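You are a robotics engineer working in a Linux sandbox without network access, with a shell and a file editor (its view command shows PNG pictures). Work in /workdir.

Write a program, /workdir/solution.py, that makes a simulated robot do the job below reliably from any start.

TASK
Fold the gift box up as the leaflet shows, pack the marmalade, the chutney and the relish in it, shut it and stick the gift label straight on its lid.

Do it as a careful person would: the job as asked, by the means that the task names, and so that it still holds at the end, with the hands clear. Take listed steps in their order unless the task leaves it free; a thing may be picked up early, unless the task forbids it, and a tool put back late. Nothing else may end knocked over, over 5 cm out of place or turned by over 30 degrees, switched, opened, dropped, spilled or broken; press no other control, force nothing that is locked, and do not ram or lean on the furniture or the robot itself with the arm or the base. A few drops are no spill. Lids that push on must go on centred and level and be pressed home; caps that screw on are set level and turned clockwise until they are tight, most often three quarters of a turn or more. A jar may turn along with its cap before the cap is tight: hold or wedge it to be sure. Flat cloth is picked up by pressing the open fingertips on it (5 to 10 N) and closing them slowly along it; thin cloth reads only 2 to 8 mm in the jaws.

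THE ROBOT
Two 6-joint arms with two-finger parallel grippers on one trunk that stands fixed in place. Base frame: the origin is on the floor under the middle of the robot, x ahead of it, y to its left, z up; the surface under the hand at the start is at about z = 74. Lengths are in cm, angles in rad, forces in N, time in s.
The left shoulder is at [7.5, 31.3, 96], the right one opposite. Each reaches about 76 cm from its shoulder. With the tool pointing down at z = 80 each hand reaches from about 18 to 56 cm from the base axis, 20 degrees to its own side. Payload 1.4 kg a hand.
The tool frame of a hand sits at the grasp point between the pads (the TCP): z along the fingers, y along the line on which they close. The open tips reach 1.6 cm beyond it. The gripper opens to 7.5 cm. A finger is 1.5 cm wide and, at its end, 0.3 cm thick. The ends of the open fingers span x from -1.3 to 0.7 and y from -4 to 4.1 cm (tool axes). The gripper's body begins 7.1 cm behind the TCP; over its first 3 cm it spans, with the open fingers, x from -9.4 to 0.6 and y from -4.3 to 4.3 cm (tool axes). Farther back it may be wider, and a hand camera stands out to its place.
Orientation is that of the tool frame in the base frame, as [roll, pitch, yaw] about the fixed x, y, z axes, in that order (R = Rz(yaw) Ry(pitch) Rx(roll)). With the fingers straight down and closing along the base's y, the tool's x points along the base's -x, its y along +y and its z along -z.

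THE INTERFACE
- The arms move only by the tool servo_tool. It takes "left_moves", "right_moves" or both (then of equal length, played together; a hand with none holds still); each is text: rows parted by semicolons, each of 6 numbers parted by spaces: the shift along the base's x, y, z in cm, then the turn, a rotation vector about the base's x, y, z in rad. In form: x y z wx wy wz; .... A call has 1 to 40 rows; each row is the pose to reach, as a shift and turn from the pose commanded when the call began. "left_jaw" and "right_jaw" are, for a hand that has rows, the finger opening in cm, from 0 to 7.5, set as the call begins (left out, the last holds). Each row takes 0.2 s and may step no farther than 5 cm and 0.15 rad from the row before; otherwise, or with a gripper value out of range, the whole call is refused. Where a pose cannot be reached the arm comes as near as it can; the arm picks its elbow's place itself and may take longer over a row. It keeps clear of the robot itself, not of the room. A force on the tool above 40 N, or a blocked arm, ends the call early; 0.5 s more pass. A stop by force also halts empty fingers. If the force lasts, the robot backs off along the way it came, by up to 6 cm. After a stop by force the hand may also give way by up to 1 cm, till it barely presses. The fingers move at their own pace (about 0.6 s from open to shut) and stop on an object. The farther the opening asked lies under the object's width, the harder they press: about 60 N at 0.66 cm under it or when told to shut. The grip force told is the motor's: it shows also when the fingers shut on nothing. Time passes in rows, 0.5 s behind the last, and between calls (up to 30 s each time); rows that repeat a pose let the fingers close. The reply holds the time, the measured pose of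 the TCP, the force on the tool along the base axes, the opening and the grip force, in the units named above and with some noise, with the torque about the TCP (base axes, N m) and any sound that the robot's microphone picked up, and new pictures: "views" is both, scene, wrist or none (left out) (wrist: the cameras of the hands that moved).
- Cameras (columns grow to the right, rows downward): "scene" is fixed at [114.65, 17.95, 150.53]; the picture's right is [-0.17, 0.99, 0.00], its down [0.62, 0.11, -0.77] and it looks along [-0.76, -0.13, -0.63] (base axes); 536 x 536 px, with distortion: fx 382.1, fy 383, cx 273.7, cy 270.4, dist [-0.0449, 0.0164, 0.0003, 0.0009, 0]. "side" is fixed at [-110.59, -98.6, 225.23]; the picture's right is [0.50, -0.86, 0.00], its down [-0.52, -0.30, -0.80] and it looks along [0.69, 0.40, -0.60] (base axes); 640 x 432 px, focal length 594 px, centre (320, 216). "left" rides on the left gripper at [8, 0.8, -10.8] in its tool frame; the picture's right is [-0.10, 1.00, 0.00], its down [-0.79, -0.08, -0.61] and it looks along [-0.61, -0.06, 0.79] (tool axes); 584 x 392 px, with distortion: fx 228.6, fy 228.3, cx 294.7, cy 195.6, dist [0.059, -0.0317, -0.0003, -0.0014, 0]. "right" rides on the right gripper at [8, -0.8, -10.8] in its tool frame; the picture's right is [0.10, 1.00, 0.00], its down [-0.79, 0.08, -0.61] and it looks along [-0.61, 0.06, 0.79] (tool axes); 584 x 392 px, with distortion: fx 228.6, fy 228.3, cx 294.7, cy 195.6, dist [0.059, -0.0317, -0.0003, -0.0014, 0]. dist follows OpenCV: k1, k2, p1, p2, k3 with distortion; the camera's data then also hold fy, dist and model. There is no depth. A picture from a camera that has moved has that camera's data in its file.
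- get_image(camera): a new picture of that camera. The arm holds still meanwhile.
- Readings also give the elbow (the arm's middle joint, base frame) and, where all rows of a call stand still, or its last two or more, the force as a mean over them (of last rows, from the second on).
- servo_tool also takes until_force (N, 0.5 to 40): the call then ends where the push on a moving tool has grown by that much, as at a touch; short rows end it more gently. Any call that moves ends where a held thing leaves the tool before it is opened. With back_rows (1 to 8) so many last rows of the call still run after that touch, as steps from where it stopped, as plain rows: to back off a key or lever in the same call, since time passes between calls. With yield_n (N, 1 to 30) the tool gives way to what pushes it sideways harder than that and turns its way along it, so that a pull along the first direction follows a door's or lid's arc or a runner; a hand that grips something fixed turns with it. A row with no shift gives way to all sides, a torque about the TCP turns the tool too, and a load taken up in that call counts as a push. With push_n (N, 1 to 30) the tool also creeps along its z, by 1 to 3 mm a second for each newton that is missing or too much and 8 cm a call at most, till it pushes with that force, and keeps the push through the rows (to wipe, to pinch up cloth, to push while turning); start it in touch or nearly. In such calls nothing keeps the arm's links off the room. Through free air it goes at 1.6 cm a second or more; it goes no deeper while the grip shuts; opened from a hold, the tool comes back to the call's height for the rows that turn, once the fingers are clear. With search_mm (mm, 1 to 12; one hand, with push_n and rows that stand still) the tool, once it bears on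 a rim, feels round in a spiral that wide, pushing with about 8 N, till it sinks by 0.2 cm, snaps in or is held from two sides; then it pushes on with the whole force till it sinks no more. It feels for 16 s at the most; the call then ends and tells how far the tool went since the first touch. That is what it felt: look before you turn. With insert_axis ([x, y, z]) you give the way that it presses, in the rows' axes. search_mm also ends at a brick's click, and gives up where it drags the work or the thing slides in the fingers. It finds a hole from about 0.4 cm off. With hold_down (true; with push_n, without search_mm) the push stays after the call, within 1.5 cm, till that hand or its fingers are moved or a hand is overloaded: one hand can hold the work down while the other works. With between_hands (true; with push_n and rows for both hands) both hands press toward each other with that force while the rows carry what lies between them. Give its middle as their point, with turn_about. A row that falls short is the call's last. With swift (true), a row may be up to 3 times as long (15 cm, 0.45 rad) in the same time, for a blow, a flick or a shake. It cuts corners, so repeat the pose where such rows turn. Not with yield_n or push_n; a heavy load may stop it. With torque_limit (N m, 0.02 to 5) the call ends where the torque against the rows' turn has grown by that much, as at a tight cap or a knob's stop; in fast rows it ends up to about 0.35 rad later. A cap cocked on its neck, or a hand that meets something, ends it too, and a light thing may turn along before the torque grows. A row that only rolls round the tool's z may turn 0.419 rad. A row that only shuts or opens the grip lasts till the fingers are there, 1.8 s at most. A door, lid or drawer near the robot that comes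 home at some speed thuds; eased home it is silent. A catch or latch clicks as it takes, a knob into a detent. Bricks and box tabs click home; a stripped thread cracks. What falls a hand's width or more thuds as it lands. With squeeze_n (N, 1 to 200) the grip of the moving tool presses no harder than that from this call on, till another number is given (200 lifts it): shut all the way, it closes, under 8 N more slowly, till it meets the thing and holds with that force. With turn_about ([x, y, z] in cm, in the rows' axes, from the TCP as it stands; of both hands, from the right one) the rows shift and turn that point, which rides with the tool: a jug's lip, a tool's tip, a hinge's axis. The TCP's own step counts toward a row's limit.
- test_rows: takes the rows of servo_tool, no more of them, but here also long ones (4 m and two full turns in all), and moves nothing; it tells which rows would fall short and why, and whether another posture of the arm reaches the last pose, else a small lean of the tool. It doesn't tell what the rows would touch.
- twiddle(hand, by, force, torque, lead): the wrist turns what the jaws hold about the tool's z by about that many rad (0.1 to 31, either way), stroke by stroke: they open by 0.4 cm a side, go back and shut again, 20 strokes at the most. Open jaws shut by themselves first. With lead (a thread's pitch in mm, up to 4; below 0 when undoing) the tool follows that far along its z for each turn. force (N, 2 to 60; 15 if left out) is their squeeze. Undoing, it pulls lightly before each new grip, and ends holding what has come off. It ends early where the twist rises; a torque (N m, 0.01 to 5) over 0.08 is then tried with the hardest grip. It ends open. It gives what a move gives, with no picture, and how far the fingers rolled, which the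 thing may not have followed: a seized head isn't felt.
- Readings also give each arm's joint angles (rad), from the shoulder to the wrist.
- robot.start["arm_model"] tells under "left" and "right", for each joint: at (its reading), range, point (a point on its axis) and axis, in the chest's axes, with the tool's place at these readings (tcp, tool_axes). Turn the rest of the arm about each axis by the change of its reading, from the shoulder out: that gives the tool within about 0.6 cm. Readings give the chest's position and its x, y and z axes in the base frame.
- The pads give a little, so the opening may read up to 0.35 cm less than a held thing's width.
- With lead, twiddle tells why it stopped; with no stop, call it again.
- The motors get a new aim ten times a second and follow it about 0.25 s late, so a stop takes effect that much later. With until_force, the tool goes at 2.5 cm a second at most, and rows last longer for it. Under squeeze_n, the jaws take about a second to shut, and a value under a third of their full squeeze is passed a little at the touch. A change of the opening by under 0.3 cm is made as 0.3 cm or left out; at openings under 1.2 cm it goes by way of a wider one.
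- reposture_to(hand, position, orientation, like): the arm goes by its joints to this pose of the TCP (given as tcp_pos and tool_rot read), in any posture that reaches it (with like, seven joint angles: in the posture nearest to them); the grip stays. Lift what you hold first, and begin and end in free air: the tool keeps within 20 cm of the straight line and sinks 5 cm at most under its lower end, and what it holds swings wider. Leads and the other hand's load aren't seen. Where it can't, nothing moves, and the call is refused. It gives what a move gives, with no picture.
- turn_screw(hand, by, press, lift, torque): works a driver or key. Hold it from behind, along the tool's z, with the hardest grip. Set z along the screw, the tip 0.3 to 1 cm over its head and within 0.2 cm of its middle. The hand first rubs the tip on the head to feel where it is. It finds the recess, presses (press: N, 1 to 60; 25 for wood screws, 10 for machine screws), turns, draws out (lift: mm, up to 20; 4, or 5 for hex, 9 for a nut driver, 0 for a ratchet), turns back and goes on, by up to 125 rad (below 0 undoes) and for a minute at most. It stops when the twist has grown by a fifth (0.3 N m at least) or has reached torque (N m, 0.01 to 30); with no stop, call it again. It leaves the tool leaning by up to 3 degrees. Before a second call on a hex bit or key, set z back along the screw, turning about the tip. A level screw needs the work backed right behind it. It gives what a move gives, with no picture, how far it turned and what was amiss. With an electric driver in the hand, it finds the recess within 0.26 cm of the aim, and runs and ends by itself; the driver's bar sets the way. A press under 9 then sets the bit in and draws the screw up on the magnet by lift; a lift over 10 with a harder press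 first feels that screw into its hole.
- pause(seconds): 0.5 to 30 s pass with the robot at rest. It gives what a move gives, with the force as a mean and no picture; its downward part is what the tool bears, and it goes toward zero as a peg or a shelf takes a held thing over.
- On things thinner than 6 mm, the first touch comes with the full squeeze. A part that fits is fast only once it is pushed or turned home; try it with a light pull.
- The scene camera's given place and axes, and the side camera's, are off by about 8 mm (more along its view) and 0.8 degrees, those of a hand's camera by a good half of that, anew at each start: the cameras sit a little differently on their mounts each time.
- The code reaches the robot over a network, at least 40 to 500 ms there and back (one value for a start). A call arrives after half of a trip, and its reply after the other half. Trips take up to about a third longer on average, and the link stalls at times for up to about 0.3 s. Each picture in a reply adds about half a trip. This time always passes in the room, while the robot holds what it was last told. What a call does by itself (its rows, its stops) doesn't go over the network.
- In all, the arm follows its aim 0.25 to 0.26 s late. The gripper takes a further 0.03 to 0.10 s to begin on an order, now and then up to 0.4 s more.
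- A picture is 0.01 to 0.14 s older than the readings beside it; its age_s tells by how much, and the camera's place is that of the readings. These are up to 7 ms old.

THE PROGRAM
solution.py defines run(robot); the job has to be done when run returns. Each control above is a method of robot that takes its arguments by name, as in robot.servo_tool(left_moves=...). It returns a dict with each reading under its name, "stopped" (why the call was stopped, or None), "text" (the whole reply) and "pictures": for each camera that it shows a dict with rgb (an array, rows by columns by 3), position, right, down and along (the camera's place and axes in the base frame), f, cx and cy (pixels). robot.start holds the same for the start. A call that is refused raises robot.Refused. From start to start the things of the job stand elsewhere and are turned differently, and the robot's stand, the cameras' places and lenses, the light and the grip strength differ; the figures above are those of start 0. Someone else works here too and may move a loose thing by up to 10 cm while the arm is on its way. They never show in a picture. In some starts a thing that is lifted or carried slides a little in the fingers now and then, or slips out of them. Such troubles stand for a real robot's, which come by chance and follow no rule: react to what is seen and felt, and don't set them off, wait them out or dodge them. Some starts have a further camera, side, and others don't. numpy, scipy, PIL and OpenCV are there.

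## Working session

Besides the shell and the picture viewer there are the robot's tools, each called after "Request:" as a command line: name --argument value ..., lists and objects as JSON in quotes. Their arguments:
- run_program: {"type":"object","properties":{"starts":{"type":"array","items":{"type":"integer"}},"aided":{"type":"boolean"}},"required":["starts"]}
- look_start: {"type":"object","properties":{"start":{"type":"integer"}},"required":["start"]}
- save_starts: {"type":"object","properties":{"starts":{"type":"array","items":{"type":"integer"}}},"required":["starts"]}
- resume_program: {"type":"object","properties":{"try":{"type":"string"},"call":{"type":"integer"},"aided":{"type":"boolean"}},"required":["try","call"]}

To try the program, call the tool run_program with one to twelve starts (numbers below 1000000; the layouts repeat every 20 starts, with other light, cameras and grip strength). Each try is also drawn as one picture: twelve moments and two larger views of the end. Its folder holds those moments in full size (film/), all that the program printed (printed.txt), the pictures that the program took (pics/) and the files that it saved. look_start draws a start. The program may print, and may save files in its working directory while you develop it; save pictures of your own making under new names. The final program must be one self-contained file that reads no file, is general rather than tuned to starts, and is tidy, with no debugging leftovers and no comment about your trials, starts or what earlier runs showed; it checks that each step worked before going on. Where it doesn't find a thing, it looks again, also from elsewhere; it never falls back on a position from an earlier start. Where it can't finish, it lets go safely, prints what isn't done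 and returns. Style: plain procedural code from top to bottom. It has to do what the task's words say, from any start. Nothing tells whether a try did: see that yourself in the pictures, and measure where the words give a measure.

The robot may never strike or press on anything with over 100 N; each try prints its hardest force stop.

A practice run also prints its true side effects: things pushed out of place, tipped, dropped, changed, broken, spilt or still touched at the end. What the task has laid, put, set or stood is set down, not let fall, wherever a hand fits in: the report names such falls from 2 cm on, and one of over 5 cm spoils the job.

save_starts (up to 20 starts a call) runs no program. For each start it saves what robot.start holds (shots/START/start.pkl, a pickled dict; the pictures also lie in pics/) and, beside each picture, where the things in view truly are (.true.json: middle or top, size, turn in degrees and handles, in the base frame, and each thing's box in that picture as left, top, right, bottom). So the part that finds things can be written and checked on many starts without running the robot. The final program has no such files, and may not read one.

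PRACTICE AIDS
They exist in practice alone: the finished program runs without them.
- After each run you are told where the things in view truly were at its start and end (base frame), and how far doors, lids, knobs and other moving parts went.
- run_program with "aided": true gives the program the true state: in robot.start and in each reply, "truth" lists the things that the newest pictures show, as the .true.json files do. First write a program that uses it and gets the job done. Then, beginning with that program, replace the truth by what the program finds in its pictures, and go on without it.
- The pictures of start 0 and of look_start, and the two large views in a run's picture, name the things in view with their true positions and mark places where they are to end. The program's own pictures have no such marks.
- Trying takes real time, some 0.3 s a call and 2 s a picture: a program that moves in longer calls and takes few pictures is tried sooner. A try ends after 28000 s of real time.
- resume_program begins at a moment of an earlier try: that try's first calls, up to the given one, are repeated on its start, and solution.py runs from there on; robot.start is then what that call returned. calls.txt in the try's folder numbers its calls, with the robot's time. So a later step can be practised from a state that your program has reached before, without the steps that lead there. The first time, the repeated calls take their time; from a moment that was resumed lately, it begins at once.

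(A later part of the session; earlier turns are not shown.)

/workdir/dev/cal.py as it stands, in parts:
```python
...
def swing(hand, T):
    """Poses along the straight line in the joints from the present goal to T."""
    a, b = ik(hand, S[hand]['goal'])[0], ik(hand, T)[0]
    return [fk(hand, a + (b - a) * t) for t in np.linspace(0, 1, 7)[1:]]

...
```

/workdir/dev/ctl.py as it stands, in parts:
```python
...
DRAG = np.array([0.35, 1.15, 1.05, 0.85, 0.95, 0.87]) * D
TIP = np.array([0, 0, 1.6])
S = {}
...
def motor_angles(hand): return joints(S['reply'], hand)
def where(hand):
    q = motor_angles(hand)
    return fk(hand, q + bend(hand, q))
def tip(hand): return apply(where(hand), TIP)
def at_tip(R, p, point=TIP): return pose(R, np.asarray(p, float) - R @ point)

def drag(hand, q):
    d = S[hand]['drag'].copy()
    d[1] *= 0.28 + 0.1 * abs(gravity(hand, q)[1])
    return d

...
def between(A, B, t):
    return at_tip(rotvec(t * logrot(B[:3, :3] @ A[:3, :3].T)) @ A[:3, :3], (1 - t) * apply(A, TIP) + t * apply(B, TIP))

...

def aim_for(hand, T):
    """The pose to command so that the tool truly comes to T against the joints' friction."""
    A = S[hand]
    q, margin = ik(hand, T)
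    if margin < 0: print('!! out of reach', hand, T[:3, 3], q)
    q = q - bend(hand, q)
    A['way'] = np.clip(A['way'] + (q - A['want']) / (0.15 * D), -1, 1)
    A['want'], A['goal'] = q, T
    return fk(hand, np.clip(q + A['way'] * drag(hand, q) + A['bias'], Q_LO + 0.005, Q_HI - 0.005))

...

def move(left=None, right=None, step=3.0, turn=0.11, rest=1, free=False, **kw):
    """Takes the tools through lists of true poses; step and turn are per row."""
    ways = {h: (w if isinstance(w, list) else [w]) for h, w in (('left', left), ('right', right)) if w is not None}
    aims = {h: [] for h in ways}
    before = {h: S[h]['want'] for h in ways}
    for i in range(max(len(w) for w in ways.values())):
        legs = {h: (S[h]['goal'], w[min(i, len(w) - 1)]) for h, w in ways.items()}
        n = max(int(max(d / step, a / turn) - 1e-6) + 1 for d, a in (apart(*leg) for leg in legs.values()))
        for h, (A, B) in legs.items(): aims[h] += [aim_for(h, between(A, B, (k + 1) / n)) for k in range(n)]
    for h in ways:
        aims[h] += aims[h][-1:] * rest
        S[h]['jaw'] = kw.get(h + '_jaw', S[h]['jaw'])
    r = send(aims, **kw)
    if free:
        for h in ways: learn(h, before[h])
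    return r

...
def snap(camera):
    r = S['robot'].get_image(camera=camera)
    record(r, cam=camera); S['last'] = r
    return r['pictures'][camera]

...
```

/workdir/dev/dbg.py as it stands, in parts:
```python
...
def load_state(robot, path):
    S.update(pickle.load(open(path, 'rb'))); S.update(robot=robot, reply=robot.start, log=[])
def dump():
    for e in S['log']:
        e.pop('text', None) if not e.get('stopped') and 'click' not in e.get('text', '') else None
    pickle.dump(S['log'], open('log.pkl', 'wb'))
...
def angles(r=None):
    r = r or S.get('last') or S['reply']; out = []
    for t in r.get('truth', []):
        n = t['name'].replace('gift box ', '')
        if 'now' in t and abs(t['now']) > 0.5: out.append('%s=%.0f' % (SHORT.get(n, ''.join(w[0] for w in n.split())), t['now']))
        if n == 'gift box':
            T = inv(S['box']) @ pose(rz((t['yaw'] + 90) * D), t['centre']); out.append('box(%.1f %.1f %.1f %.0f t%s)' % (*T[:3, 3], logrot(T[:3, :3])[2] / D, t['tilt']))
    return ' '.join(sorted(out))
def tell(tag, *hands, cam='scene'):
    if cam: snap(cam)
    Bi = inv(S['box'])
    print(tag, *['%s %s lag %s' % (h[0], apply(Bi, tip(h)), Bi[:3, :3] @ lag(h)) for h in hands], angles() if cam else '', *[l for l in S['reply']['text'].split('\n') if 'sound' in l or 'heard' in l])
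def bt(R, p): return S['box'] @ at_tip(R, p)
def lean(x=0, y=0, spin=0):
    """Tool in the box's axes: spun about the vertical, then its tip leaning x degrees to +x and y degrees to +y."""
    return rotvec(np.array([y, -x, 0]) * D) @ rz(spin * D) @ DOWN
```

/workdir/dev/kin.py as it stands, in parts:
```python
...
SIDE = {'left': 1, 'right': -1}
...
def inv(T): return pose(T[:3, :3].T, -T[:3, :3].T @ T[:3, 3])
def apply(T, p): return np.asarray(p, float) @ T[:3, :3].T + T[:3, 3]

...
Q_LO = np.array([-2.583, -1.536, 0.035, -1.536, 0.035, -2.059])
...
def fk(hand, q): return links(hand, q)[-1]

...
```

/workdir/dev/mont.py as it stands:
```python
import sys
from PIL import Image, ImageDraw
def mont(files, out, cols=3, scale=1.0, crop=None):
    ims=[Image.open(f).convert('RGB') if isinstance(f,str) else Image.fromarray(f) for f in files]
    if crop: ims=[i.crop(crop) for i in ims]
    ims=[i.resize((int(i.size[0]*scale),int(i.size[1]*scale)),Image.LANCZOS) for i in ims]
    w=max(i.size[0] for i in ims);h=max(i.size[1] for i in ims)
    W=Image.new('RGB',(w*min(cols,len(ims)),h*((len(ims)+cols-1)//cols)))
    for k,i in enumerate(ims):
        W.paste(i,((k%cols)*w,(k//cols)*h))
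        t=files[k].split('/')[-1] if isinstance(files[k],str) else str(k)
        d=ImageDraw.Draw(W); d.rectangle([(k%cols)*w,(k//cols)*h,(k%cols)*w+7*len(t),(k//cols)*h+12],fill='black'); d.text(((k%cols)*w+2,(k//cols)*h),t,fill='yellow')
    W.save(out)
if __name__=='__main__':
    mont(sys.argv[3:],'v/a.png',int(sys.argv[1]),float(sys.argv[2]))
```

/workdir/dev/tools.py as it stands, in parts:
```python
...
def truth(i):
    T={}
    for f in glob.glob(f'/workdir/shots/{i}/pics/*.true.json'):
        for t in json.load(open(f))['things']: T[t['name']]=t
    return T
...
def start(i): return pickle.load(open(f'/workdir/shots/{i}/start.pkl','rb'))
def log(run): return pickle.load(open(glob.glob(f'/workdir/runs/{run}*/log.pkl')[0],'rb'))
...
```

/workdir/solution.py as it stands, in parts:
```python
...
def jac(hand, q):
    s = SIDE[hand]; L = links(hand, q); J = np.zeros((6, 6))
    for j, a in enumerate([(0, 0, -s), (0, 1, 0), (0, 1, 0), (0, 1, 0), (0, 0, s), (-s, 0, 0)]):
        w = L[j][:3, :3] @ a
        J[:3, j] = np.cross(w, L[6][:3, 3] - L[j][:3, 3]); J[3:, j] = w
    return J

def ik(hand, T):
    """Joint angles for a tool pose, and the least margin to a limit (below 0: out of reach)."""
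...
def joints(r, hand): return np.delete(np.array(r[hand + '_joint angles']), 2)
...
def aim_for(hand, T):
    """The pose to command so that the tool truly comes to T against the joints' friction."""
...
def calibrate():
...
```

Request:
resume_program --try "runs/006_start6" --call 17 --aided true

```text
start 6: the program ran to its end; ended at 86 s after 20 calls; force stops 0; side effects: jam box is still touched; jam box left inner is still touched; picture: runs/007_start6/film.png
truly, at the start (base frame, cm): gift box middle [41.3, -3.1, 74.1], turned -89.0 degrees; marmalade middle [39.5, 31.5, 76.7], turned -92.0 degrees; gift box inside top [41.7, -3.0, 74.3], turned -89.0 degrees; chutney middle [47.7, 32.5, 76.7], turned -83.0 degrees; relish middle [55.8, 33.5, 76.7], turned -74.0 degrees; gift label middle [53.3, -37.6, 81.5], turned -80.0 degrees; gift box left inner wall middle [40.9, 17.1, 74.1], turned to 0.0 degrees (shut 90.0, open 0.0); gift box left wall top middle [41.0, 13.6, 74.1], turned to 0.0 degrees (shut 90.0, open 0.0); gift box left front ear middle [32.3, 8.7, 74.1], turned to -0.0 degrees (shut 90.0, open 0.0); gift box left outer wall middle [41.0, 10.0, 74.1], turned to -0.0 degrees (shut 90.0, open 0.0); label feeder middle [57.3, -36.9, 77.7], turned -80.0 degrees; jar tray middle [47.7, 32.5, 74.6], turned -83.0 degrees; gift box right inner wall middle [41.8, -23.3, 74.1], turned to 0.0 degrees (shut 90.0, open 0.0); gift box left back ear middle [49.8, 9.1, 74.1], turned to 0.0 degrees (shut 90.0, open 0.0); gift box right wall top middle [41.7, -19.7, 74.1], turned to 0.0 degrees (shut 90.0, open 0.0); gift box front wall middle [32.4, -3.3, 74.1], turned to 0.0 degrees (shut 90.0, open 0.0)
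truly, at the end (base frame, cm): gift box middle [41.4, -3.3, 74.1], turned -89.0 degrees; marmalade middle [39.5, 31.5, 76.7], turned -92.0 degrees; gift box inside top [41.8, -3.3, 74.3], turned -89.0 degrees; chutney middle [47.7, 32.5, 76.7], turned -83.0 degrees; relish middle [55.8, 33.5, 76.7], turned -74.0 degrees; gift label middle [53.3, -37.6, 81.5], turned -80.0 degrees; gift box left inner wall middle [40.9, 16.5, 75.8], turned to 13.7 degrees (shut 90.0, open 0.0); gift box left wall top middle [41.0, 13.4, 74.3], turned to 13.6 degrees (shut 90.0, open 0.0); gift box front wall middle [32.5, -3.5, 74.2], turned to 0.0 degrees (shut 90.0, open 0.0); gift box back wall middle [50.3, -3.1, 74.1], turned to -0.0 degrees (shut 90.0, open 0.0); gift box left outer wall middle [41.1, 9.8, 74.2], turned to 0.4 degrees (shut 90.0, open 0.0); gift box right outer wall middle [41.7, -16.4, 74.2], turned to 0.0 degrees (shut 90.0, open 0.0); gift box right front ear middle [32.9, -15.5, 74.2], turned to 0.0 degrees (shut 90.0, open 0.0); gift box right back ear middle [50.5, -15.1, 74.2], turned to 0.0 degrees (shut 90.0, open 0.0); gift box right wall top middle [41.8, -20.0, 74.2], turned to 0.0 degrees (shut 90.0, open 0.0); jar tray middle [47.7, 32.5, 74.6], turned -83.0 degrees
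truly, parts that move: gift box left inner wall turns from 90 (shut) to 0 (open) degrees: 0 at the start, 0 to 13.7 on the way, 13.7 at the end; gift box left wall top turns from 90 (shut) to 0 (open) degrees: 0 at the start, 0 to 13.6 on the way, 13.6 at the end; gift box left front ear turns from 90 (shut) to 0 (open) degrees: -0 at the start, -0 to -0 on the way, -0 at the end; gift box left outer wall turns from 90 (shut) to 0 (open) degrees: -0 at the start, -0 to 0.4 on the way, 0.4 at the end; gift box right inner wall turns from 90 (shut) to 0 (open) degrees: 0 at the start, 0 to 0 on the way, 0 at the end; gift box left back ear turns from 90 (shut) to 0 (open) degrees: 0 at the start, 0 to 0 on the way, 0 at the end; gift box right wall top turns from 90 (shut) to 0 (open) degrees: 0 at the start, 0 to 0 on the way, 0 at the end; gift box front wall turns from 90 (shut) to 0 (open) degrees: 0 at the start, 0 to 0 on the way, 0 at the end
above l [-0.06 24.36  1.04] lag [-0.06 -0.14  0.04] r [-0.26 -1.82  0.97] lag [-0.26  0.18 -0.03] 
down l [-0.   24.36  0.34] lag [-0.   -0.14  0.16] r [-0.15 -1.77  0.66] lag [-0.15  0.23  0.06] 
down l [ 0.04 24.35  0.34] lag [ 0.04 -0.15  0.64] r [-0.12 -1.71  0.42] lag [-0.12  0.29  1.42] 
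in l [ 0.17 23.38  0.33] lag [ 0.17 -0.12  0.53] r [-0.12 -1.71  0.42] lag [-0.12  0.29  1.42] box(-0.2 1.1 0.1 2 t0)
in l [ 0.22 23.17  0.38] lag [0.22 0.37 0.58] r [-0.13 -1.68  0.43] lag [-0.13  0.32  1.43] box(-0.2 1.1 0.1 2 t0)
in l [ 0.22 23.14  0.34] lag [0.22 1.14 0.54] r [-0.13 -1.68  0.43] lag [-0.13  0.32  1.43] box(-0.2 1.1 0.1 2 t0)
up l [ 0.13 23.09  0.39] lag [ 0.13  1.09 -0.11] r [-0.13 -1.68  0.43] lag [-0.13  0.32  1.43] box(-0.2 1.1 0.1 2 t0)
up l [ 0.14 23.1   0.83] lag [ 0.14  1.4  -0.37] r [-0.13 -1.68  0.43] lag [-0.13  0.32  1.43] box(-0.2 1.1 0.1 2 t0) liw=1 lwt=1
up l [ 0.1  22.89  1.86] lag [ 0.1   1.89 -0.64] r [-0.13 -1.68  0.43] lag [-0.13  0.32  1.43] box(-0.2 1.1 0.1 2 t0) liw=6 lwt=6
up l [ 0.15 21.97  3.54] lag [ 0.15  1.97 -0.46] r [-0.1  -1.71  0.38] lag [-0.1   0.29  1.38] box(-0.1 0.9 0.1 2 t0) liw=14 lwt=14
```

```bash
cd /workdir; cat > dev/e4.py <<'E'
def run(robot):
    load_state(robot, '/workdir/runs/006_start6/cal.pkl')
    try:
        L = lean(10, -30, 0); R = lean(30, 0, 90); y = -5
        def arc(a, r, off=0.0): return [-5.65 - r * np.cos(a * D) - off * np.sin(a * D), y, 0.14 + r * np.sin(a * D) - off * np.cos(a * D)]
        move(left=swing('left', bt(L, [3, 7, 8])), right=swing('right', bt(R, [-13.3, y, 5])), free=True)
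        move(left=bt(L, [3, 7, 1]), right=bt(R, [-13.3, y, 1]), step=1.5)
        move(left=bt(L, [3, 7, -1]), right=bt(R, [-13.3, y, -0.2]), step=.5); tell('down', 'left', 'right', cam=None)
        move(right=bt(R, [-11.2, y, -0.2]), step=0.4); tell('in', 'right', cam=None)
        move(right=[bt(R, arc(a, 5.5)) for a in (5, 10, 15, 20)], step=0.4); tell('20', 'right', cam='right')
        move(right=[bt(R, arc(a, 5.5)) for a in (25, 30, 35, 40, 45)], step=0.6); tell('45', 'right', cam='right')
        move(right=[bt(R, arc(30, 8)), bt(R, [-14, y, 2])], step=1); tell('rel', 'right', cam='right')
        robot.pause(seconds=10); tell('wait', cam='right')
        for top in (70, 90, 110, 130):
            move(right=[bt(R, [-13.3, y, 0.3]), bt(R, [-11, y, 0.3])] if top == 70 else bt(R, arc(15, 5, 0.3)), step=0.7)
            move(right=[bt(lean(30 + max(0, a - 70) * .6, 0, 90), arc(a, 5, 0.3)) for a in range(20, top + 1, 5)], step=1); tell(top, 'right', cam='right')
            move(right=[bt(lean(30 + max(0, a - 70) * .6, 0, 90), arc(a, 5, 0.3)) for a in range(top, 14, -5)] + [bt(R, [-12, y, 1])], step=1); tell('rel', cam='right')
        robot.pause(seconds=30); tell('wait', cam='right')
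        snap('scene')
    finally:
        dump()
E
./mk dev/e4.py
```

```text
(no output)
```

Request:
resume_program --try "runs/006_start6" --call 17 --aided true

```text
start 6: the program ran to its end; ended at 169 s after 35 calls; force stops 0; side effects: jam box is still touched; picture: runs/008_start6/film.png
truly, at the start (base frame, cm): gift box middle [41.3, -3.1, 74.1], turned -89.0 degrees; marmalade middle [39.5, 31.5, 76.7], turned -92.0 degrees; gift box inside top [41.7, -3.0, 74.3], turned -89.0 degrees; chutney middle [47.7, 32.5, 76.7], turned -83.0 degrees; relish middle [55.8, 33.5, 76.7], turned -74.0 degrees; gift label middle [53.3, -37.6, 81.5], turned -80.0 degrees; gift box left inner wall middle [40.9, 17.1, 74.1], turned to 0.0 degrees (shut 90.0, open 0.0); gift box left wall top middle [41.0, 13.6, 74.1], turned to 0.0 degrees (shut 90.0, open 0.0); gift box left front ear middle [32.3, 8.7, 74.1], turned to -0.0 degrees (shut 90.0, open 0.0); gift box left outer wall middle [41.0, 10.0, 74.1], turned to -0.0 degrees (shut 90.0, open 0.0); label feeder middle [57.3, -36.9, 77.7], turned -80.0 degrees; jar tray middle [47.7, 32.5, 74.6], turned -83.0 degrees; gift box right inner wall middle [41.8, -23.3, 74.1], turned to 0.0 degrees (shut 90.0, open 0.0); gift box left back ear middle [49.8, 9.1, 74.1], turned to 0.0 degrees (shut 90.0, open 0.0); gift box right wall top middle [41.7, -19.7, 74.1], turned to 0.0 degrees (shut 90.0, open 0.0); gift box front wall middle [32.4, -3.3, 74.1], turned to 0.0 degrees (shut 90.0, open 0.0)
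truly, at the end (base frame, cm): gift box middle [41.6, -3.9, 74.1], turned -89.0 degrees; marmalade middle [39.5, 31.5, 76.7], turned -92.0 degrees; gift box inside top [42.0, -3.9, 74.3], turned -89.0 degrees; chutney middle [47.7, 32.5, 76.7], turned -83.0 degrees; relish middle [55.8, 33.5, 76.7], turned -74.0 degrees; gift label middle [53.3, -37.6, 81.5], turned -80.0 degrees; gift box left outer wall middle [41.3, 9.2, 74.2], turned to 0.0 degrees (shut 90.0, open 0.0); gift box front wall middle [32.8, -4.1, 74.2], turned to 0.0 degrees (shut 90.0, open 0.0); gift box left back ear middle [50.1, 8.4, 74.2], turned to 0.0 degrees (shut 90.0, open 0.0); gift box right front ear middle [33.2, -16.1, 74.2], turned to 0.0 degrees (shut 90.0, open 0.0); gift box left wall top middle [41.2, 12.8, 74.2], turned to -0.0 degrees (shut 90.0, open 0.0); gift box back wall middle [50.6, -3.6, 74.1], turned to -0.0 degrees (shut 90.0, open 0.0); gift box left front ear middle [32.6, 7.9, 74.2], turned to 0.0 degrees (shut 90.0, open 0.0); gift box left inner wall middle [41.1, 16.3, 74.2], turned to -0.0 degrees (shut 90.0, open 0.0); gift box left lid wing middle [59.0, 7.7, 74.2], turned to 0.0 degrees (shut 90.0, open 0.0); gift box right outer wall middle [42.0, -17.0, 74.1], turned to -0.0 degrees (shut 90.0, open 0.0)
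truly, parts that move: gift box left inner wall turns from 90 (shut) to 0 (open) degrees: 0 at the start, 0 to 0 on the way, -0 at the end; gift box left wall top turns from 90 (shut) to 0 (open) degrees: 0 at the start, 0 to 0 on the way, -0 at the end; gift box left front ear turns from 90 (shut) to 0 (open) degrees: -0 at the start, -0 to -0 on the way, 0 at the end; gift box left outer wall turns from 90 (shut) to 0 (open) degrees: -0 at the start, -0 to -0 on the way, 0 at the end; gift box right inner wall turns from 90 (shut) to 0 (open) degrees: 0 at the start, 0 to 0 on the way, 0 at the end; gift box left back ear turns from 90 (shut) to 0 (open) degrees: 0 at the start, 0 to 0 on the way, 0 at the end; gift box right wall top turns from 90 (shut) to 0 (open) degrees: 0 at the start, 0 to 0 on the way, 0 at the end; gift box front wall turns from 90 (shut) to 0 (open) degrees: 0 at the start, 0 to 0 on the way, 0 at the end
down l [2.98 6.25 0.55] lag [-0.02 -0.75  1.55] r [-13.22  -5.25   0.53] lag [ 0.08 -0.25  0.73] 
in r [-13.01  -5.32   0.49] lag [-1.81 -0.32  0.69] 
20 r [-10.94  -4.66   1.89] lag [-0.12  0.34 -0.13] box(0.2 0.5 0.1 2 t0)
45 r [-9.57 -4.77  4.02] lag [-0.03  0.23 -0.01] box(0.2 0.5 0.1 2 t0)
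rel r [-14.07  -5.13   1.93] lag [-0.07 -0.13 -0.07] box(0.2 0.5 0.1 3 t0)
wait box(0.2 0.5 0.1 2 t0)
70 r [-7.71 -4.91  4.68] lag [-0.07  0.09 -0.05] box(0.2 0.4 0.1 2 t0)
rel box(0.2 0.4 0.1 2 t0)
90 r [-6.05 -5.19  5.03] lag [-0.1  -0.19 -0.11] box(0.2 0.4 0.1 2 t0)
rel box(0.2 0.4 0.1 2 t0)
110 r [-4.35 -5.19  4.7 ] lag [-0.13 -0.19 -0.24] box(0.2 0.4 0.1 3 t0)
rel box(0.2 0.4 0.1 3 t0)
130 r [-2.9  -5.24  4.03] lag [-0.23 -0.24 -0.14] box(0.2 0.3 0.1 3 t0)
rel box(0.2 0.3 0.1 3 t0)
wait box(0.2 0.3 0.1 2 t0)
```

```bash
cd /workdir; cat >> dev/dbg.py <<'E'
def btip(h): return apply(inv(S['box']), tip(h))
def press(h, R, p, depth=1.0):
    move(**{h: bt(R, [p[0], p[1], 1.2])}, step=1.5)
    move(**{h: bt(R, [p[0], p[1], 0.4 - depth])}, step=0.4)
def scoop(h, R, edge, inward, push=1.0):
    edge, inward = np.array(edge, float), np.array(inward, float)
    p = edge - 0.7 * inward
    move(**{h: bt(R, [*p, 1.2])}, step=1.5)
    move(**{h: bt(R, [*p, -0.2])}, step=0.3)
    z0 = btip(h)[2]; z = z0 - 0.05
    for k in range(6):
        move(**{h: [bt(R, [*p, z]), bt(R, [*(edge + push * inward), z])] if k == 0 else bt(R, [*(edge + push * inward), z])}, step=0.3)
        t = btip(h); d = (t[:2] - edge) @ inward
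        print('scoop z0 %.2f z %.2f d %.2f' % (z0, t[2], d))
        if d > -0.3: return z0
        z += 0.08
E
python3 - <<'E'
s=open('/workdir/dev/e4.py').read()
a=s.index("        move(left=bt(L, [3, 7, 1])");b=s.index("        move(right=[bt(R, arc(a, 5.5)) for a in (5")
s=s[:a]+"        press('left', L, [3, 7], 1.4); scoop('right', R, [-12.0, y], [1, 0])\n"+s[b:]
open('/workdir/dev/e4.py','w').write(s)
E
./mk dev/e4.py
```

```text
(no output)
```

Request:
resume_program --try "runs/006_start6" --call 17 --aided true

```text
start 6: the program ran to its end; ended at 173 s after 37 calls; force stops 0; side effects: jam box is still touched; picture: runs/009_start6/film.png
truly, at the start (base frame, cm): gift box middle [41.3, -3.1, 74.1], turned -89.0 degrees; marmalade middle [39.5, 31.5, 76.7], turned -92.0 degrees; gift box inside top [41.7, -3.0, 74.3], turned -89.0 degrees; chutney middle [47.7, 32.5, 76.7], turned -83.0 degrees; relish middle [55.8, 33.5, 76.7], turned -74.0 degrees; gift label middle [53.3, -37.6, 81.5], turned -80.0 degrees; gift box left inner wall middle [40.9, 17.1, 74.1], turned to 0.0 degrees (shut 90.0, open 0.0); gift box left wall top middle [41.0, 13.6, 74.1], turned to 0.0 degrees (shut 90.0, open 0.0); gift box left front ear middle [32.3, 8.7, 74.1], turned to -0.0 degrees (shut 90.0, open 0.0); gift box left outer wall middle [41.0, 10.0, 74.1], turned to -0.0 degrees (shut 90.0, open 0.0); label feeder middle [57.3, -36.9, 77.7], turned -80.0 degrees; jar tray middle [47.7, 32.5, 74.6], turned -83.0 degrees; gift box right inner wall middle [41.8, -23.3, 74.1], turned to 0.0 degrees (shut 90.0, open 0.0); gift box left back ear middle [49.8, 9.1, 74.1], turned to 0.0 degrees (shut 90.0, open 0.0); gift box right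 wall top middle [41.7, -19.7, 74.1], turned to 0.0 degrees (shut 90.0, open 0.0); gift box front wall middle [32.4, -3.3, 74.1], turned to 0.0 degrees (shut 90.0, open 0.0)
truly, at the end (base frame, cm): gift box middle [42.0, -3.9, 74.1], turned -88.0 degrees; marmalade middle [39.5, 31.5, 76.7], turned -92.0 degrees; gift box inside top [42.4, -3.9, 74.3], turned -88.0 degrees; chutney middle [47.7, 32.5, 76.7], turned -83.0 degrees; relish middle [55.8, 33.5, 76.7], turned -74.0 degrees; gift label middle [53.3, -37.6, 81.5], turned -80.0 degrees; gift box left outer wall middle [41.6, 9.2, 74.2], turned to 0.0 degrees (shut 90.0, open 0.0); gift box front wall middle [33.1, -4.1, 74.2], turned to 0.0 degrees (shut 90.0, open 0.0); gift box left back ear middle [50.4, 8.4, 74.2], turned to 0.0 degrees (shut 90.0, open 0.0); gift box right front ear middle [33.6, -16.1, 74.2], turned to 0.0 degrees (shut 90.0, open 0.0); gift box left wall top middle [41.5, 12.8, 74.2], turned to -0.0 degrees (shut 90.0, open 0.0); gift box back wall middle [50.9, -3.6, 74.1], turned to -0.0 degrees (shut 90.0, open 0.0); gift box left front ear middle [32.9, 7.9, 74.2], turned to 0.0 degrees (shut 90.0, open 0.0); gift box left inner wall middle [41.4, 16.3, 74.2], turned to -0.0 degrees (shut 90.0, open 0.0); gift box left lid wing middle [59.3, 7.8, 74.2], turned to 0.0 degrees (shut 90.0, open 0.0); gift box right outer wall middle [42.4, -17.0, 74.1], turned to -0.0 degrees (shut 90.0, open 0.0)
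truly, parts that move: gift box left inner wall turns from 90 (shut) to 0 (open) degrees: 0 at the start, 0 to 0 on the way, -0 at the end; gift box left wall top turns from 90 (shut) to 0 (open) degrees: 0 at the start, 0 to 0 on the way, -0 at the end; gift box left front ear turns from 90 (shut) to 0 (open) degrees: -0 at the start, -0 to -0 on the way, 0 at the end; gift box left outer wall turns from 90 (shut) to 0 (open) degrees: -0 at the start, -0 to -0 on the way, 0 at the end; gift box right inner wall turns from 90 (shut) to 0 (open) degrees: 0 at the start, 0 to 0 on the way, 0 at the end; gift box left back ear turns from 90 (shut) to 0 (open) degrees: 0 at the start, 0 to 0 on the way, 0 at the end; gift box right wall top turns from 90 (shut) to 0 (open) degrees: 0 at the start, 0 to 0 on the way, 0 at the end; gift box front wall turns from 90 (shut) to 0 (open) degrees: 0 at the start, 0 to 0 on the way, 0 at the end
scoop z0 0.46 z 0.64 d 0.60
20 r [-10.87  -4.78   1.93] lag [-0.06  0.22 -0.09] box(0.6 0.4 0.1 3 t0)
45 r [-9.52 -4.81  4.04] lag [0.02 0.19 0.01] box(0.6 0.4 0.1 3 t0)
rel r [-14.    -5.24   1.92] lag [ 0.   -0.24 -0.08] box(0.6 0.4 0.1 3 t0)
wait box(0.6 0.4 0.1 3 t0)
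70 r [-7.7  -4.83  4.74] lag [-0.06  0.17  0.  ] box(0.6 0.4 0.1 3 t0)
rel box(0.6 0.4 0.1 3 t0)
90 r [-6.08 -5.17  5.  ] lag [-0.13 -0.17 -0.14] box(0.6 0.4 0.1 3 t0)
rel box(0.6 0.4 0.1 3 t0)
110 r [-4.26 -5.09  4.77] lag [-0.04 -0.09 -0.17] box(0.6 0.3 0.1 3 t0)
rel box(0.6 0.3 0.1 3 t0)
130 r [-2.92 -5.32  3.99] lag [-0.25 -0.32 -0.17] box(0.6 0.3 0.1 3 t0)
rel box(0.6 0.3 0.1 3 t0)
wait box(0.6 0.3 0.1 3 t0)
```

```bash
cd /workdir; cat >> dev/dbg.py <<'E'
def bp(R, p, point): return S['box'] @ at_tip(R, p, np.array(point, float))
def bpos(h, point): return apply(inv(S['box']) @ where(h), point)
def scoop(h, R, edge, inward, pt, push=0.8):
    edge, inward = np.array(edge, float), np.array(inward, float)
    p = edge - 0.7 * inward
    move(**{h: bp(R, [*p, 1.2], pt)}, step=1.5)
    move(**{h: bp(R, [*p, -0.2], pt)}, step=0.3)
    z0 = bpos(h, pt)[2]; z = z0 - 0.15
    for k in range(6):
        move(**{h: [bp(R, [*p, z], pt), bp(R, [*(edge + push * inward), z], pt)] if k == 0 else bp(R, [*(edge + push * inward), z], pt)}, step=0.3)
        t = bpos(h, pt); d = (t[:2] - edge) @ inward
        print('scoop z0 %.2f z %.2f d %.2f' % (z0, t[2], d))
        if d > -0.25: return z0
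        z += 0.08
E
cat > dev/e4.py <<'E'
def run(robot):
    load_state(robot, '/workdir/runs/006_start6/cal.pkl')
    try:
        L = lean(10, -15, 0); R = lean(15, 0, 90); y = -5; pt = [0, 3.75, 1.6]
        def arc(a, r, off=0.0): return [-5.65 - r * np.cos(a * D) - off * np.sin(a * D), y, 0.14 + r * np.sin(a * D) - off * np.cos(a * D)]
        move(left=swing('left', bt(L, [3, 8.5, 8])), right=swing('right', bp(R, [-13.3, y, 5], pt)), free=True, right_jaw=7.5)
        press('left', L, [3, 8.5], 1.8); scoop('right', R, [-12.0, y], [1, 0], pt)
        move(right=[bp(R, arc(a, 5.6), pt) for a in (5, 10, 15, 20)], step=0.4); tell('20', 'right', cam='right')
        move(right=[bp(R, arc(a, 5.6), pt) for a in (25, 30, 35, 40, 45)], step=0.6); tell('45', 'right', cam='right')
        move(right=[bp(R, arc(40, 8), pt), bp(R, [-15, y, 6], pt)], step=1); tell('rel', 'right', cam='right')
        robot.pause(seconds=10); tell('wait', cam='right')
        R = lean(30, 0, 90)
        move(right=bt(R, [-14, y, 6]), right_jaw=0); move(right=bt(R, [-14, y, 1]))
        for top in (70, 90, 110, 130):
            move(right=[bt(R, [-13.3, y, 0.6]), bt(R, [-11, y, 0.6])] if top == 70 else bt(R, arc(15, 5, 0.3)), step=0.7)
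            move(right=[bt(lean(30 + max(0, a - 70) * .6, 0, 90), arc(a, 5, 0.3)) for a in range(20, top + 1, 5)], step=1); tell(top, 'right', cam='right')
            move(right=[bt(lean(30 + max(0, a - 70) * .6, 0, 90), arc(a, 5, 0.3)) for a in range(top, 14, -5)] + [bt(R, [-12, y, 1])], step=1); tell('rel', cam='right')
        robot.pause(seconds=30); tell('wait', cam='right')
        snap('scene')
    finally:
        dump()
E
./mk dev/e4.py
```

```text
(no output)
```

Request:
resume_program --try "runs/006_start6" --call 17 --aided true

```text
start 6: the program ran to its end; ended at 176 s after 40 calls; force stops 0; side effects: jam box is still touched; picture: runs/010_start6/film.png
truly, at the start (base frame, cm): gift box middle [41.3, -3.1, 74.1], turned -89.0 degrees; marmalade middle [39.5, 31.5, 76.7], turned -92.0 degrees; gift box inside top [41.7, -3.0, 74.3], turned -89.0 degrees; chutney middle [47.7, 32.5, 76.7], turned -83.0 degrees; relish middle [55.8, 33.5, 76.7], turned -74.0 degrees; gift label middle [53.3, -37.6, 81.5], turned -80.0 degrees; gift box left inner wall middle [40.9, 17.1, 74.1], turned to 0.0 degrees (shut 90.0, open 0.0); gift box left wall top middle [41.0, 13.6, 74.1], turned to 0.0 degrees (shut 90.0, open 0.0); gift box left front ear middle [32.3, 8.7, 74.1], turned to -0.0 degrees (shut 90.0, open 0.0); gift box left outer wall middle [41.0, 10.0, 74.1], turned to -0.0 degrees (shut 90.0, open 0.0); label feeder middle [57.3, -36.9, 77.7], turned -80.0 degrees; jar tray middle [47.7, 32.5, 74.6], turned -83.0 degrees; gift box right inner wall middle [41.8, -23.3, 74.1], turned to 0.0 degrees (shut 90.0, open 0.0); gift box left back ear middle [49.8, 9.1, 74.1], turned to 0.0 degrees (shut 90.0, open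 0.0); gift box right wall top middle [41.7, -19.7, 74.1], turned to 0.0 degrees (shut 90.0, open 0.0); gift box front wall middle [32.4, -3.3, 74.1], turned to 0.0 degrees (shut 90.0, open 0.0)
truly, at the end (base frame, cm): gift box middle [41.7, -3.3, 74.1], turned -88.0 degrees; marmalade middle [39.5, 31.5, 76.7], turned -92.0 degrees; gift box inside top [42.1, -3.3, 74.3], turned -88.0 degrees; chutney middle [47.7, 32.5, 76.7], turned -83.0 degrees; relish middle [55.8, 33.5, 76.7], turned -74.0 degrees; gift label middle [53.3, -37.6, 81.5], turned -80.0 degrees; gift box left outer wall middle [41.2, 9.8, 74.2], turned to 0.0 degrees (shut 90.0, open 0.0); gift box front wall middle [32.8, -3.6, 74.2], turned to -0.0 degrees (shut 90.0, open 0.0); gift box left back ear middle [50.0, 9.0, 74.2], turned to 0.0 degrees (shut 90.0, open 0.0); gift box left wall top middle [41.1, 13.4, 74.2], turned to -0.0 degrees (shut 90.0, open 0.0); gift box right front ear middle [33.4, -15.6, 74.2], turned to 0.0 degrees (shut 90.0, open 0.0); gift box back wall middle [50.6, -2.9, 74.1], turned to 0.0 degrees (shut 90.0, open 0.0); gift box left inner wall middle [40.9, 16.9, 74.2], turned to -0.0 degrees (shut 90.0, open 0.0); gift box left front ear middle [32.5, 8.4, 74.2], turned to 0.0 degrees (shut 90.0, open 0.0); gift box left lid wing middle [58.9, 8.5, 74.2], turned to 0.0 degrees (shut 90.0, open 0.0); gift box right outer wall middle [42.2, -16.4, 74.2], turned to -0.0 degrees (shut 90.0, open 0.0)
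truly, parts that move: gift box left inner wall turns from 90 (shut) to 0 (open) degrees: 0 at the start, 0 to 0 on the way, -0 at the end; gift box left wall top turns from 90 (shut) to 0 (open) degrees: 0 at the start, 0 to 0 on the way, -0 at the end; gift box left front ear turns from 90 (shut) to 0 (open) degrees: -0 at the start, -0 to -0 on the way, 0 at the end; gift box left outer wall turns from 90 (shut) to 0 (open) degrees: -0 at the start, -0 to -0 on the way, 0 at the end; gift box right inner wall turns from 90 (shut) to 0 (open) degrees: 0 at the start, 0 to 0 on the way, 0 at the end; gift box left back ear turns from 90 (shut) to 0 (open) degrees: 0 at the start, 0 to 0 on the way, 0 at the end; gift box right wall top turns from 90 (shut) to 0 (open) degrees: 0 at the start, 0 to 0 on the way, 0 at the end; gift box front wall turns from 90 (shut) to 0 (open) degrees: 0 at the start, 0 to 0 on the way, -0 at the end
scoop z0 0.36 z 0.39 d -0.34
scoop z0 0.36 z 0.48 d 0.08
20 r [-7.61 -4.63  2.87] lag [-0.32  0.37 -0.16] box(-0.2 1.1 0.1 2 t0)
45 r [-6.24 -4.75  4.95] lag [-0.26  0.25 -0.12] box(-0.2 1.1 0.1 2 t0)
rel r [-11.46  -5.15   6.9 ] lag [-0.08 -0.15 -0.07] box(-0.2 1.1 0.1 2 t0)
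wait box(-0.2 1.1 0.1 2 t0)
70 r [-7.76 -4.84  4.72] lag [-0.12  0.16 -0.01] box(0.2 1.0 0.1 3 t0)
rel box(0.2 1.0 0.1 3 t0)
90 r [-6.07 -5.17  4.99] lag [-0.12 -0.17 -0.15] box(0.2 1.0 0.1 3 t0)
rel box(0.2 1.0 0.1 3 t0)
110 r [-4.39 -5.08  4.73] lag [-0.17 -0.08 -0.21] box(0.2 1.0 0.1 3 t0)
rel box(0.2 1.0 0.1 3 t0)
130 r [-2.86 -5.18  4.02] lag [-0.19 -0.18 -0.14] box(0.2 0.9 0.1 3 t0)
rel box(0.2 0.9 0.1 3 t0)
wait box(0.2 0.9 0.1 3 t0)
```

```bash
cd /workdir
python3 - <<'E'
import sys; sys.path.insert(0,'dev')
from tools import *
for run,h,idx in (('007','left',range(1,20)),('007','right',range(1,4)),('008','right',range(1,4)),('010','right',range(2,9))):
    L=log(run)
    for i in idx:
        e=L[i]
        if 'time_s' not in e: continue
        q=joints(e,h); A=e['arm'][h]; qa=ik(h,A['aim'])[0]; J=jac(h,q)
        F=np.array(e[h+'_wrist_force']);M=np.array(e[h+'_ft_torque'])
        print(run,h[0],i,'aim-q',(qa-q)/D,'want-q',(A['want']-q)/D,'F',F,'tau',J[:3].T@F/100+J[3:].T@M)
    print(J[:3].round(0))
E
```

```text
007 l 1 aim-q [ 0.34  1.12  0.48 -0.82 -1.04  0.6 ] want-q [-0.03  0.07 -0.3   0.23  0.35 -0.42] F [0.1 1.  0.8] tau [-0.29 -0.23 -0.1   0.07  0.15 -0.03]
007 l 2 aim-q [ 0.34  1.23  0.66 -1.11 -1.04  0.6 ] want-q [-0.03  0.17 -0.11 -0.06  0.35 -0.42] F [0.5 2.  4.1] tau [-0.67 -1.45 -0.74  0.12  0.12 -0.01]
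007 l 3 aim-q [ 0.34  1.94  0.68 -1.71 -1.04  0.38] want-q [-0.03  0.88 -0.1  -0.67  0.35 -0.65] F [-0.2  0.9  4.9] tau [-0.23 -1.54 -0.54  0.34 -0.04  0.06]
007 l 4 aim-q [ 0.5  -0.91  0.87 -1.45 -0.71  0.51] want-q [ 0.13  0.56  0.09 -0.4   0.68 -0.51] F [ 4.1  1.5 -0.4] tau [-0.84 -0.69 -1.49 -0.85  0.47 -0.07]
007 l 6 aim-q [ 1.27 -0.82  0.81 -1.68 -0.62  1.04] want-q [ 0.9   0.65  0.04 -0.63  0.74  0.02] F [4.3 4.2 0.3] tau [-1.74 -0.94 -1.64 -0.83  0.67 -0.19]
007 l 8 aim-q [ 2.12 -0.83  1.08 -2.63 -1.15  1.91] want-q [ 1.75  0.63  0.31 -1.59  0.07  0.89] F [3.1 7.9 1.9] tau [-2.91 -1.35 -1.54 -0.63  0.8  -0.39]
007 l 11 aim-q [ 1.61 -1.41  0.67  0.49 -2.24  1.74] want-q [ 1.24  0.06  0.1  -0.63 -1.02  0.72] F [ 5.3  6.  -2.4] tau [-2.5  -0.28 -1.69 -1.22  0.99 -0.32]
007 l 13 aim-q [ 1.86 -1.43  0.37  1.05 -2.66  2.03] want-q [ 1.49  0.03 -0.28 -0.06 -1.52  1.01] F [ 3.3  6.6 -2.2] tau [-2.54  0.04 -0.98 -0.83  1.09 -0.36]
007 l 15 aim-q [ 2.23 -1.56 -0.15  0.9  -3.28  2.44] want-q [ 1.86 -0.11 -0.36 -0.22 -2.4   1.42] F [ 1.2  7.2 -2. ] tau [-2.54  0.29 -0.29 -0.49  1.13 -0.47]
007 l 17 aim-q [ 2.04 -1.14 -1.27  0.39 -3.54  2.11] want-q [ 1.67  0.31 -0.24 -0.73 -3.19  1.08] F [-1.4  6.4 -1.2] tau [-1.98  0.56  0.66  0.17  1.06 -0.44]
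[[-10. -17. -37. -21.   0.   0.]
 [-35.   1.   1.   1.  14.  -4.]
 [ -0. -33. -15.   5.  -9.   2.]]
007 r 1 aim-q [ 0.08  1.32  0.5  -0.8  -0.68  0.56] want-q [-0.19  0.06 -0.29  0.15  0.4  -0.26] F [0.2 0.4 1.9] tau [ 0.13 -0.8  -0.52 -0.07 -0.08 -0.  ]
007 r 2 aim-q [ 0.08  1.43  0.52 -0.65 -0.68  0.56] want-q [-0.19  0.17 -0.26  0.3   0.4  -0.26] F [0.3 0.5 2.4] tau [ 0.13 -0.99 -0.63 -0.06 -0.15  0.04]
007 r 3 aim-q [ 0.19  3.16  0.95 -2.73 -0.28  0.56] want-q [-0.08  1.89  0.16 -1.78  0.8  -0.26] F [-0.8 -1.5  9.6] tau [-0.27 -3.47 -1.38  0.36 -0.35  0.05]
[[-25. -18. -34. -21.   8.  -0.]
 [ 35.  -9. -18. -11. -13.   4.]
 [  0. -41. -22.  -1.  -6.   1.]]
008 r 1 aim-q [ 0.29  1.    0.43 -0.97  1.   -0.38] want-q [-0.07  0.01 -0.24 -0.06  0.07  0.44] F [0.6 0.6 2.2] tau [-0.01 -0.71 -0.63 -0.18  0.15 -0.07]
008 r 2 aim-q [-0.05  2.21  0.55 -2.35 -0.44 -0.38] want-q [-0.41  1.2  -0.12 -1.44 -1.36  0.44] F [-3.2  0.5  9.4] tau [ 0.8  -2.3  -0.88  0.06  0.32 -0.07]
008 r 3 aim-q [-2.89  3.   -1.03 -7.09 -0.83 -1.78] want-q [-2.51  1.97  0.19 -6.18  0.31 -0.95] F [-16.1  -1.9  19.3] tau [ 3.18 -3.52  1.05  1.61 -0.16  0.3 ]
[[-22.  -9. -20. -10.  12.  -4.]
 [ 21. -18. -39. -20.  -8.  -0.]
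 [  0. -27. -14.  -1.   9.  -2.]]
010 r 2 aim-q [ 0.29  0.99  0.68 -1.03  0.86 -0.5 ] want-q [-0.05 -0.1  -0.11 -0.2   0.08  0.51] F [0.7 0.1 2.4] tau [-0.21 -0.76 -0.64 -0.08  0.14  0.03]
010 r 3 aim-q [-0.31  1.04  0.48 -1.12 -0.13 -0.75] want-q [ 0.06 -0.04 -0.26 -0.21 -0.06  0.1 ] F [-0.5  0.5  1.3] tau [ 0.24 -0.35 -0.2   0.04 -0.03 -0.01]
010 r 4 aim-q [-0.31  2.08  0.87 -2.2  -0.13 -0.63] want-q [ 0.06  0.98  0.13 -1.28 -0.06  0.21] F [-0.8 -0.2  7.9] tau [ 0.11 -2.18 -0.96  0.25  0.18 -0.02]
010 r 5 aim-q [-0.92  1.62 -1.33 -1.09  0.41 -1.19] want-q [-0.54  0.49 -0.11 -2.12  1.55 -0.34] F [-5.6 -2.4  3.5] tau [ 0.55  0.01  1.73  1.34 -0.26  0.3 ]
010 r 6 aim-q [-0.4   0.39 -1.02 -0.81  0.41 -0.84] want-q [-0.03  0.36  0.2  -1.84  1.55  0.  ] F [-3.  -2.2  0. ] tau [ 0.03  0.75  1.56  0.9  -0.12  0.19]
010 r 7 aim-q [-0.47 -1.4  -1.19  1.03  0.35 -0.51] want-q [-0.1  -0.01  0.03  0.    1.49  0.33] F [-0.5  0.3 -3.8] tau [ 0.19  1.17  0.7  -0.02 -0.33  0.09]
[[-23. -12. -27. -16.  11.  -4.]
 [ 27. -13. -31. -18. -11.  -0.]
 [  0. -33. -20.  -2.   5.  -1.]]
```

```bash
cd /workdir; python3 - <<'E'
s=open('dev/ctl.py').read()
s=s.replace("TIP = np.array","STIFF = np.array([80., 80, 80, 10, 10, 10]) * 100\nTIP = np.array")
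s=s.replace('''def aim_for(hand, T):
    """The pose to command so that the tool truly comes to T against the joints' friction."""''','''def aim_for(hand, T, force):
    """The pose to command so that the tool truly comes to T against the joints' friction and pushes with force."""''')
s=s.replace('''    A['want'], A['goal'] = q, T
    return fk(hand, np.clip(q + A['way'] * drag(hand, q) + A['bias'], Q_LO''','''    A['want'], A['goal'], A['force'] = q, T, force
    J = jac(hand, q)
    push = (J[:3].T @ force + J[3:].T @ np.cross(T[:3, :3] @ A['point'], force)) / STIFF
    return fk(hand, np.clip(q + push + A['way'] * drag(hand, q) + A['bias'], Q_LO''')
s=s.replace("jaw=7.5)","jaw=7.5, force=np.zeros(3), point=TIP)")
s=s.replace("rest=1, free=False, **kw):","rest=1, free=False, force=None, **kw):")
s=s.replace('''    for i in range(max(len(w) for w in ways.values())):
''','''    for h in ways: S[h]['want'] = motor_angles(h)
    for i in range(max(len(w) for w in ways.values())):
''')
s=s.replace("aims[h] += [aim_for(h, between(A, B, (k + 1) / n)) for k in range(n)]","""
            F = np.zeros(3) if force is None else np.array(force, float)
            aims[h] += [aim_for(h, between(A, B, (k + 1) / n), S[h]['force'] + (F - S[h]['force']) / (n - k)) for k in range(n)]""").replace("legs.items(): \n","legs.items():\n")
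open('dev/ctl.py','w').write(s)
s=open('dev/dbg.py').read()
s=s.replace("log=[])","log=[])\n    for h in SIDE: S[h].setdefault('force', np.zeros(3)); S[h].setdefault('point', TIP)")
s+='''
def bf(F): return S['box'][:3, :3] @ np.array(F, float)
def truth_angle(name, cam):
    for t in snap(cam) and S['last']['truth']:
        if t['name'] == 'gift box ' + name: return t['now']
'''
open('dev/dbg.py','w').write(s)
E
cat > dev/e4.py <<'E'
def run(robot):
    load_state(robot, '/workdir/runs/006_start6/cal.pkl')
    try:
        L = lean(10, -15, 0); y = -5; h = 'right'
        move(left=swing('left', bt(L, [3, 8.5, 8])), right=swing('right', bt(lean(10, 0, 90), [-13.3, y, 5])), free=True)
        move(left=bt(L, [3, 8.5, 1]), step=1.5); move(left=bt(L, [3, 8.5, 0.4]), force=[0, 0, -12], step=0.2)
        for jaw, ln, down in ((0, 18, 2), (0, 10, 2), (0, 25, 2), (7.5, 8, 2), (7.5, 15, 2), (7.5, 25, 2), (2, 30, 2), (0, 18, 4), (7.5, 15, 4)):
            R = lean(ln, 0, 90); pt = np.array([0, jaw / 2 - (0 if jaw else 0.3), 1.6]); S[h]['point'] = pt
            move(right=bp(R, [-12.7, y, 1.2], pt), right_jaw=jaw, rest=3)
            move(right=bp(R, [-12.7, y, 0.1], pt), step=0.3, force=[0, 0, -2]); a = bpos(h, pt)
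            out = [a]
            for F in (2, 4):
                move(right=bp(R, [-12.1, y, a[2]], pt), step=0.3, force=bf([F, 0, -down]), rest=2); out.append(bpos(h, pt))
            e = out[-1]
            move(right=[bp(R, [e[0] + 6.45 * (1 - np.cos(t * D)), y, e[2] + 6.45 * np.sin(t * D)], pt) for t in (0, 3, 6, 9, 12)], step=0.3, force=bf([4, 0, 0])); out.append(bpos(h, pt))
            w = truth_angle('front wall', h)
            move(right=bp(R, [-13, y, 1.7], pt), step=0.5)
            print(jaw, ln, down, *[o[[0, 2]] for o in out], 'up', w, 'rest', truth_angle('front wall', h), angles().split()[-5:])
    finally:
        dump()
E
./mk dev/e4.py
```

```text
(no output)
```

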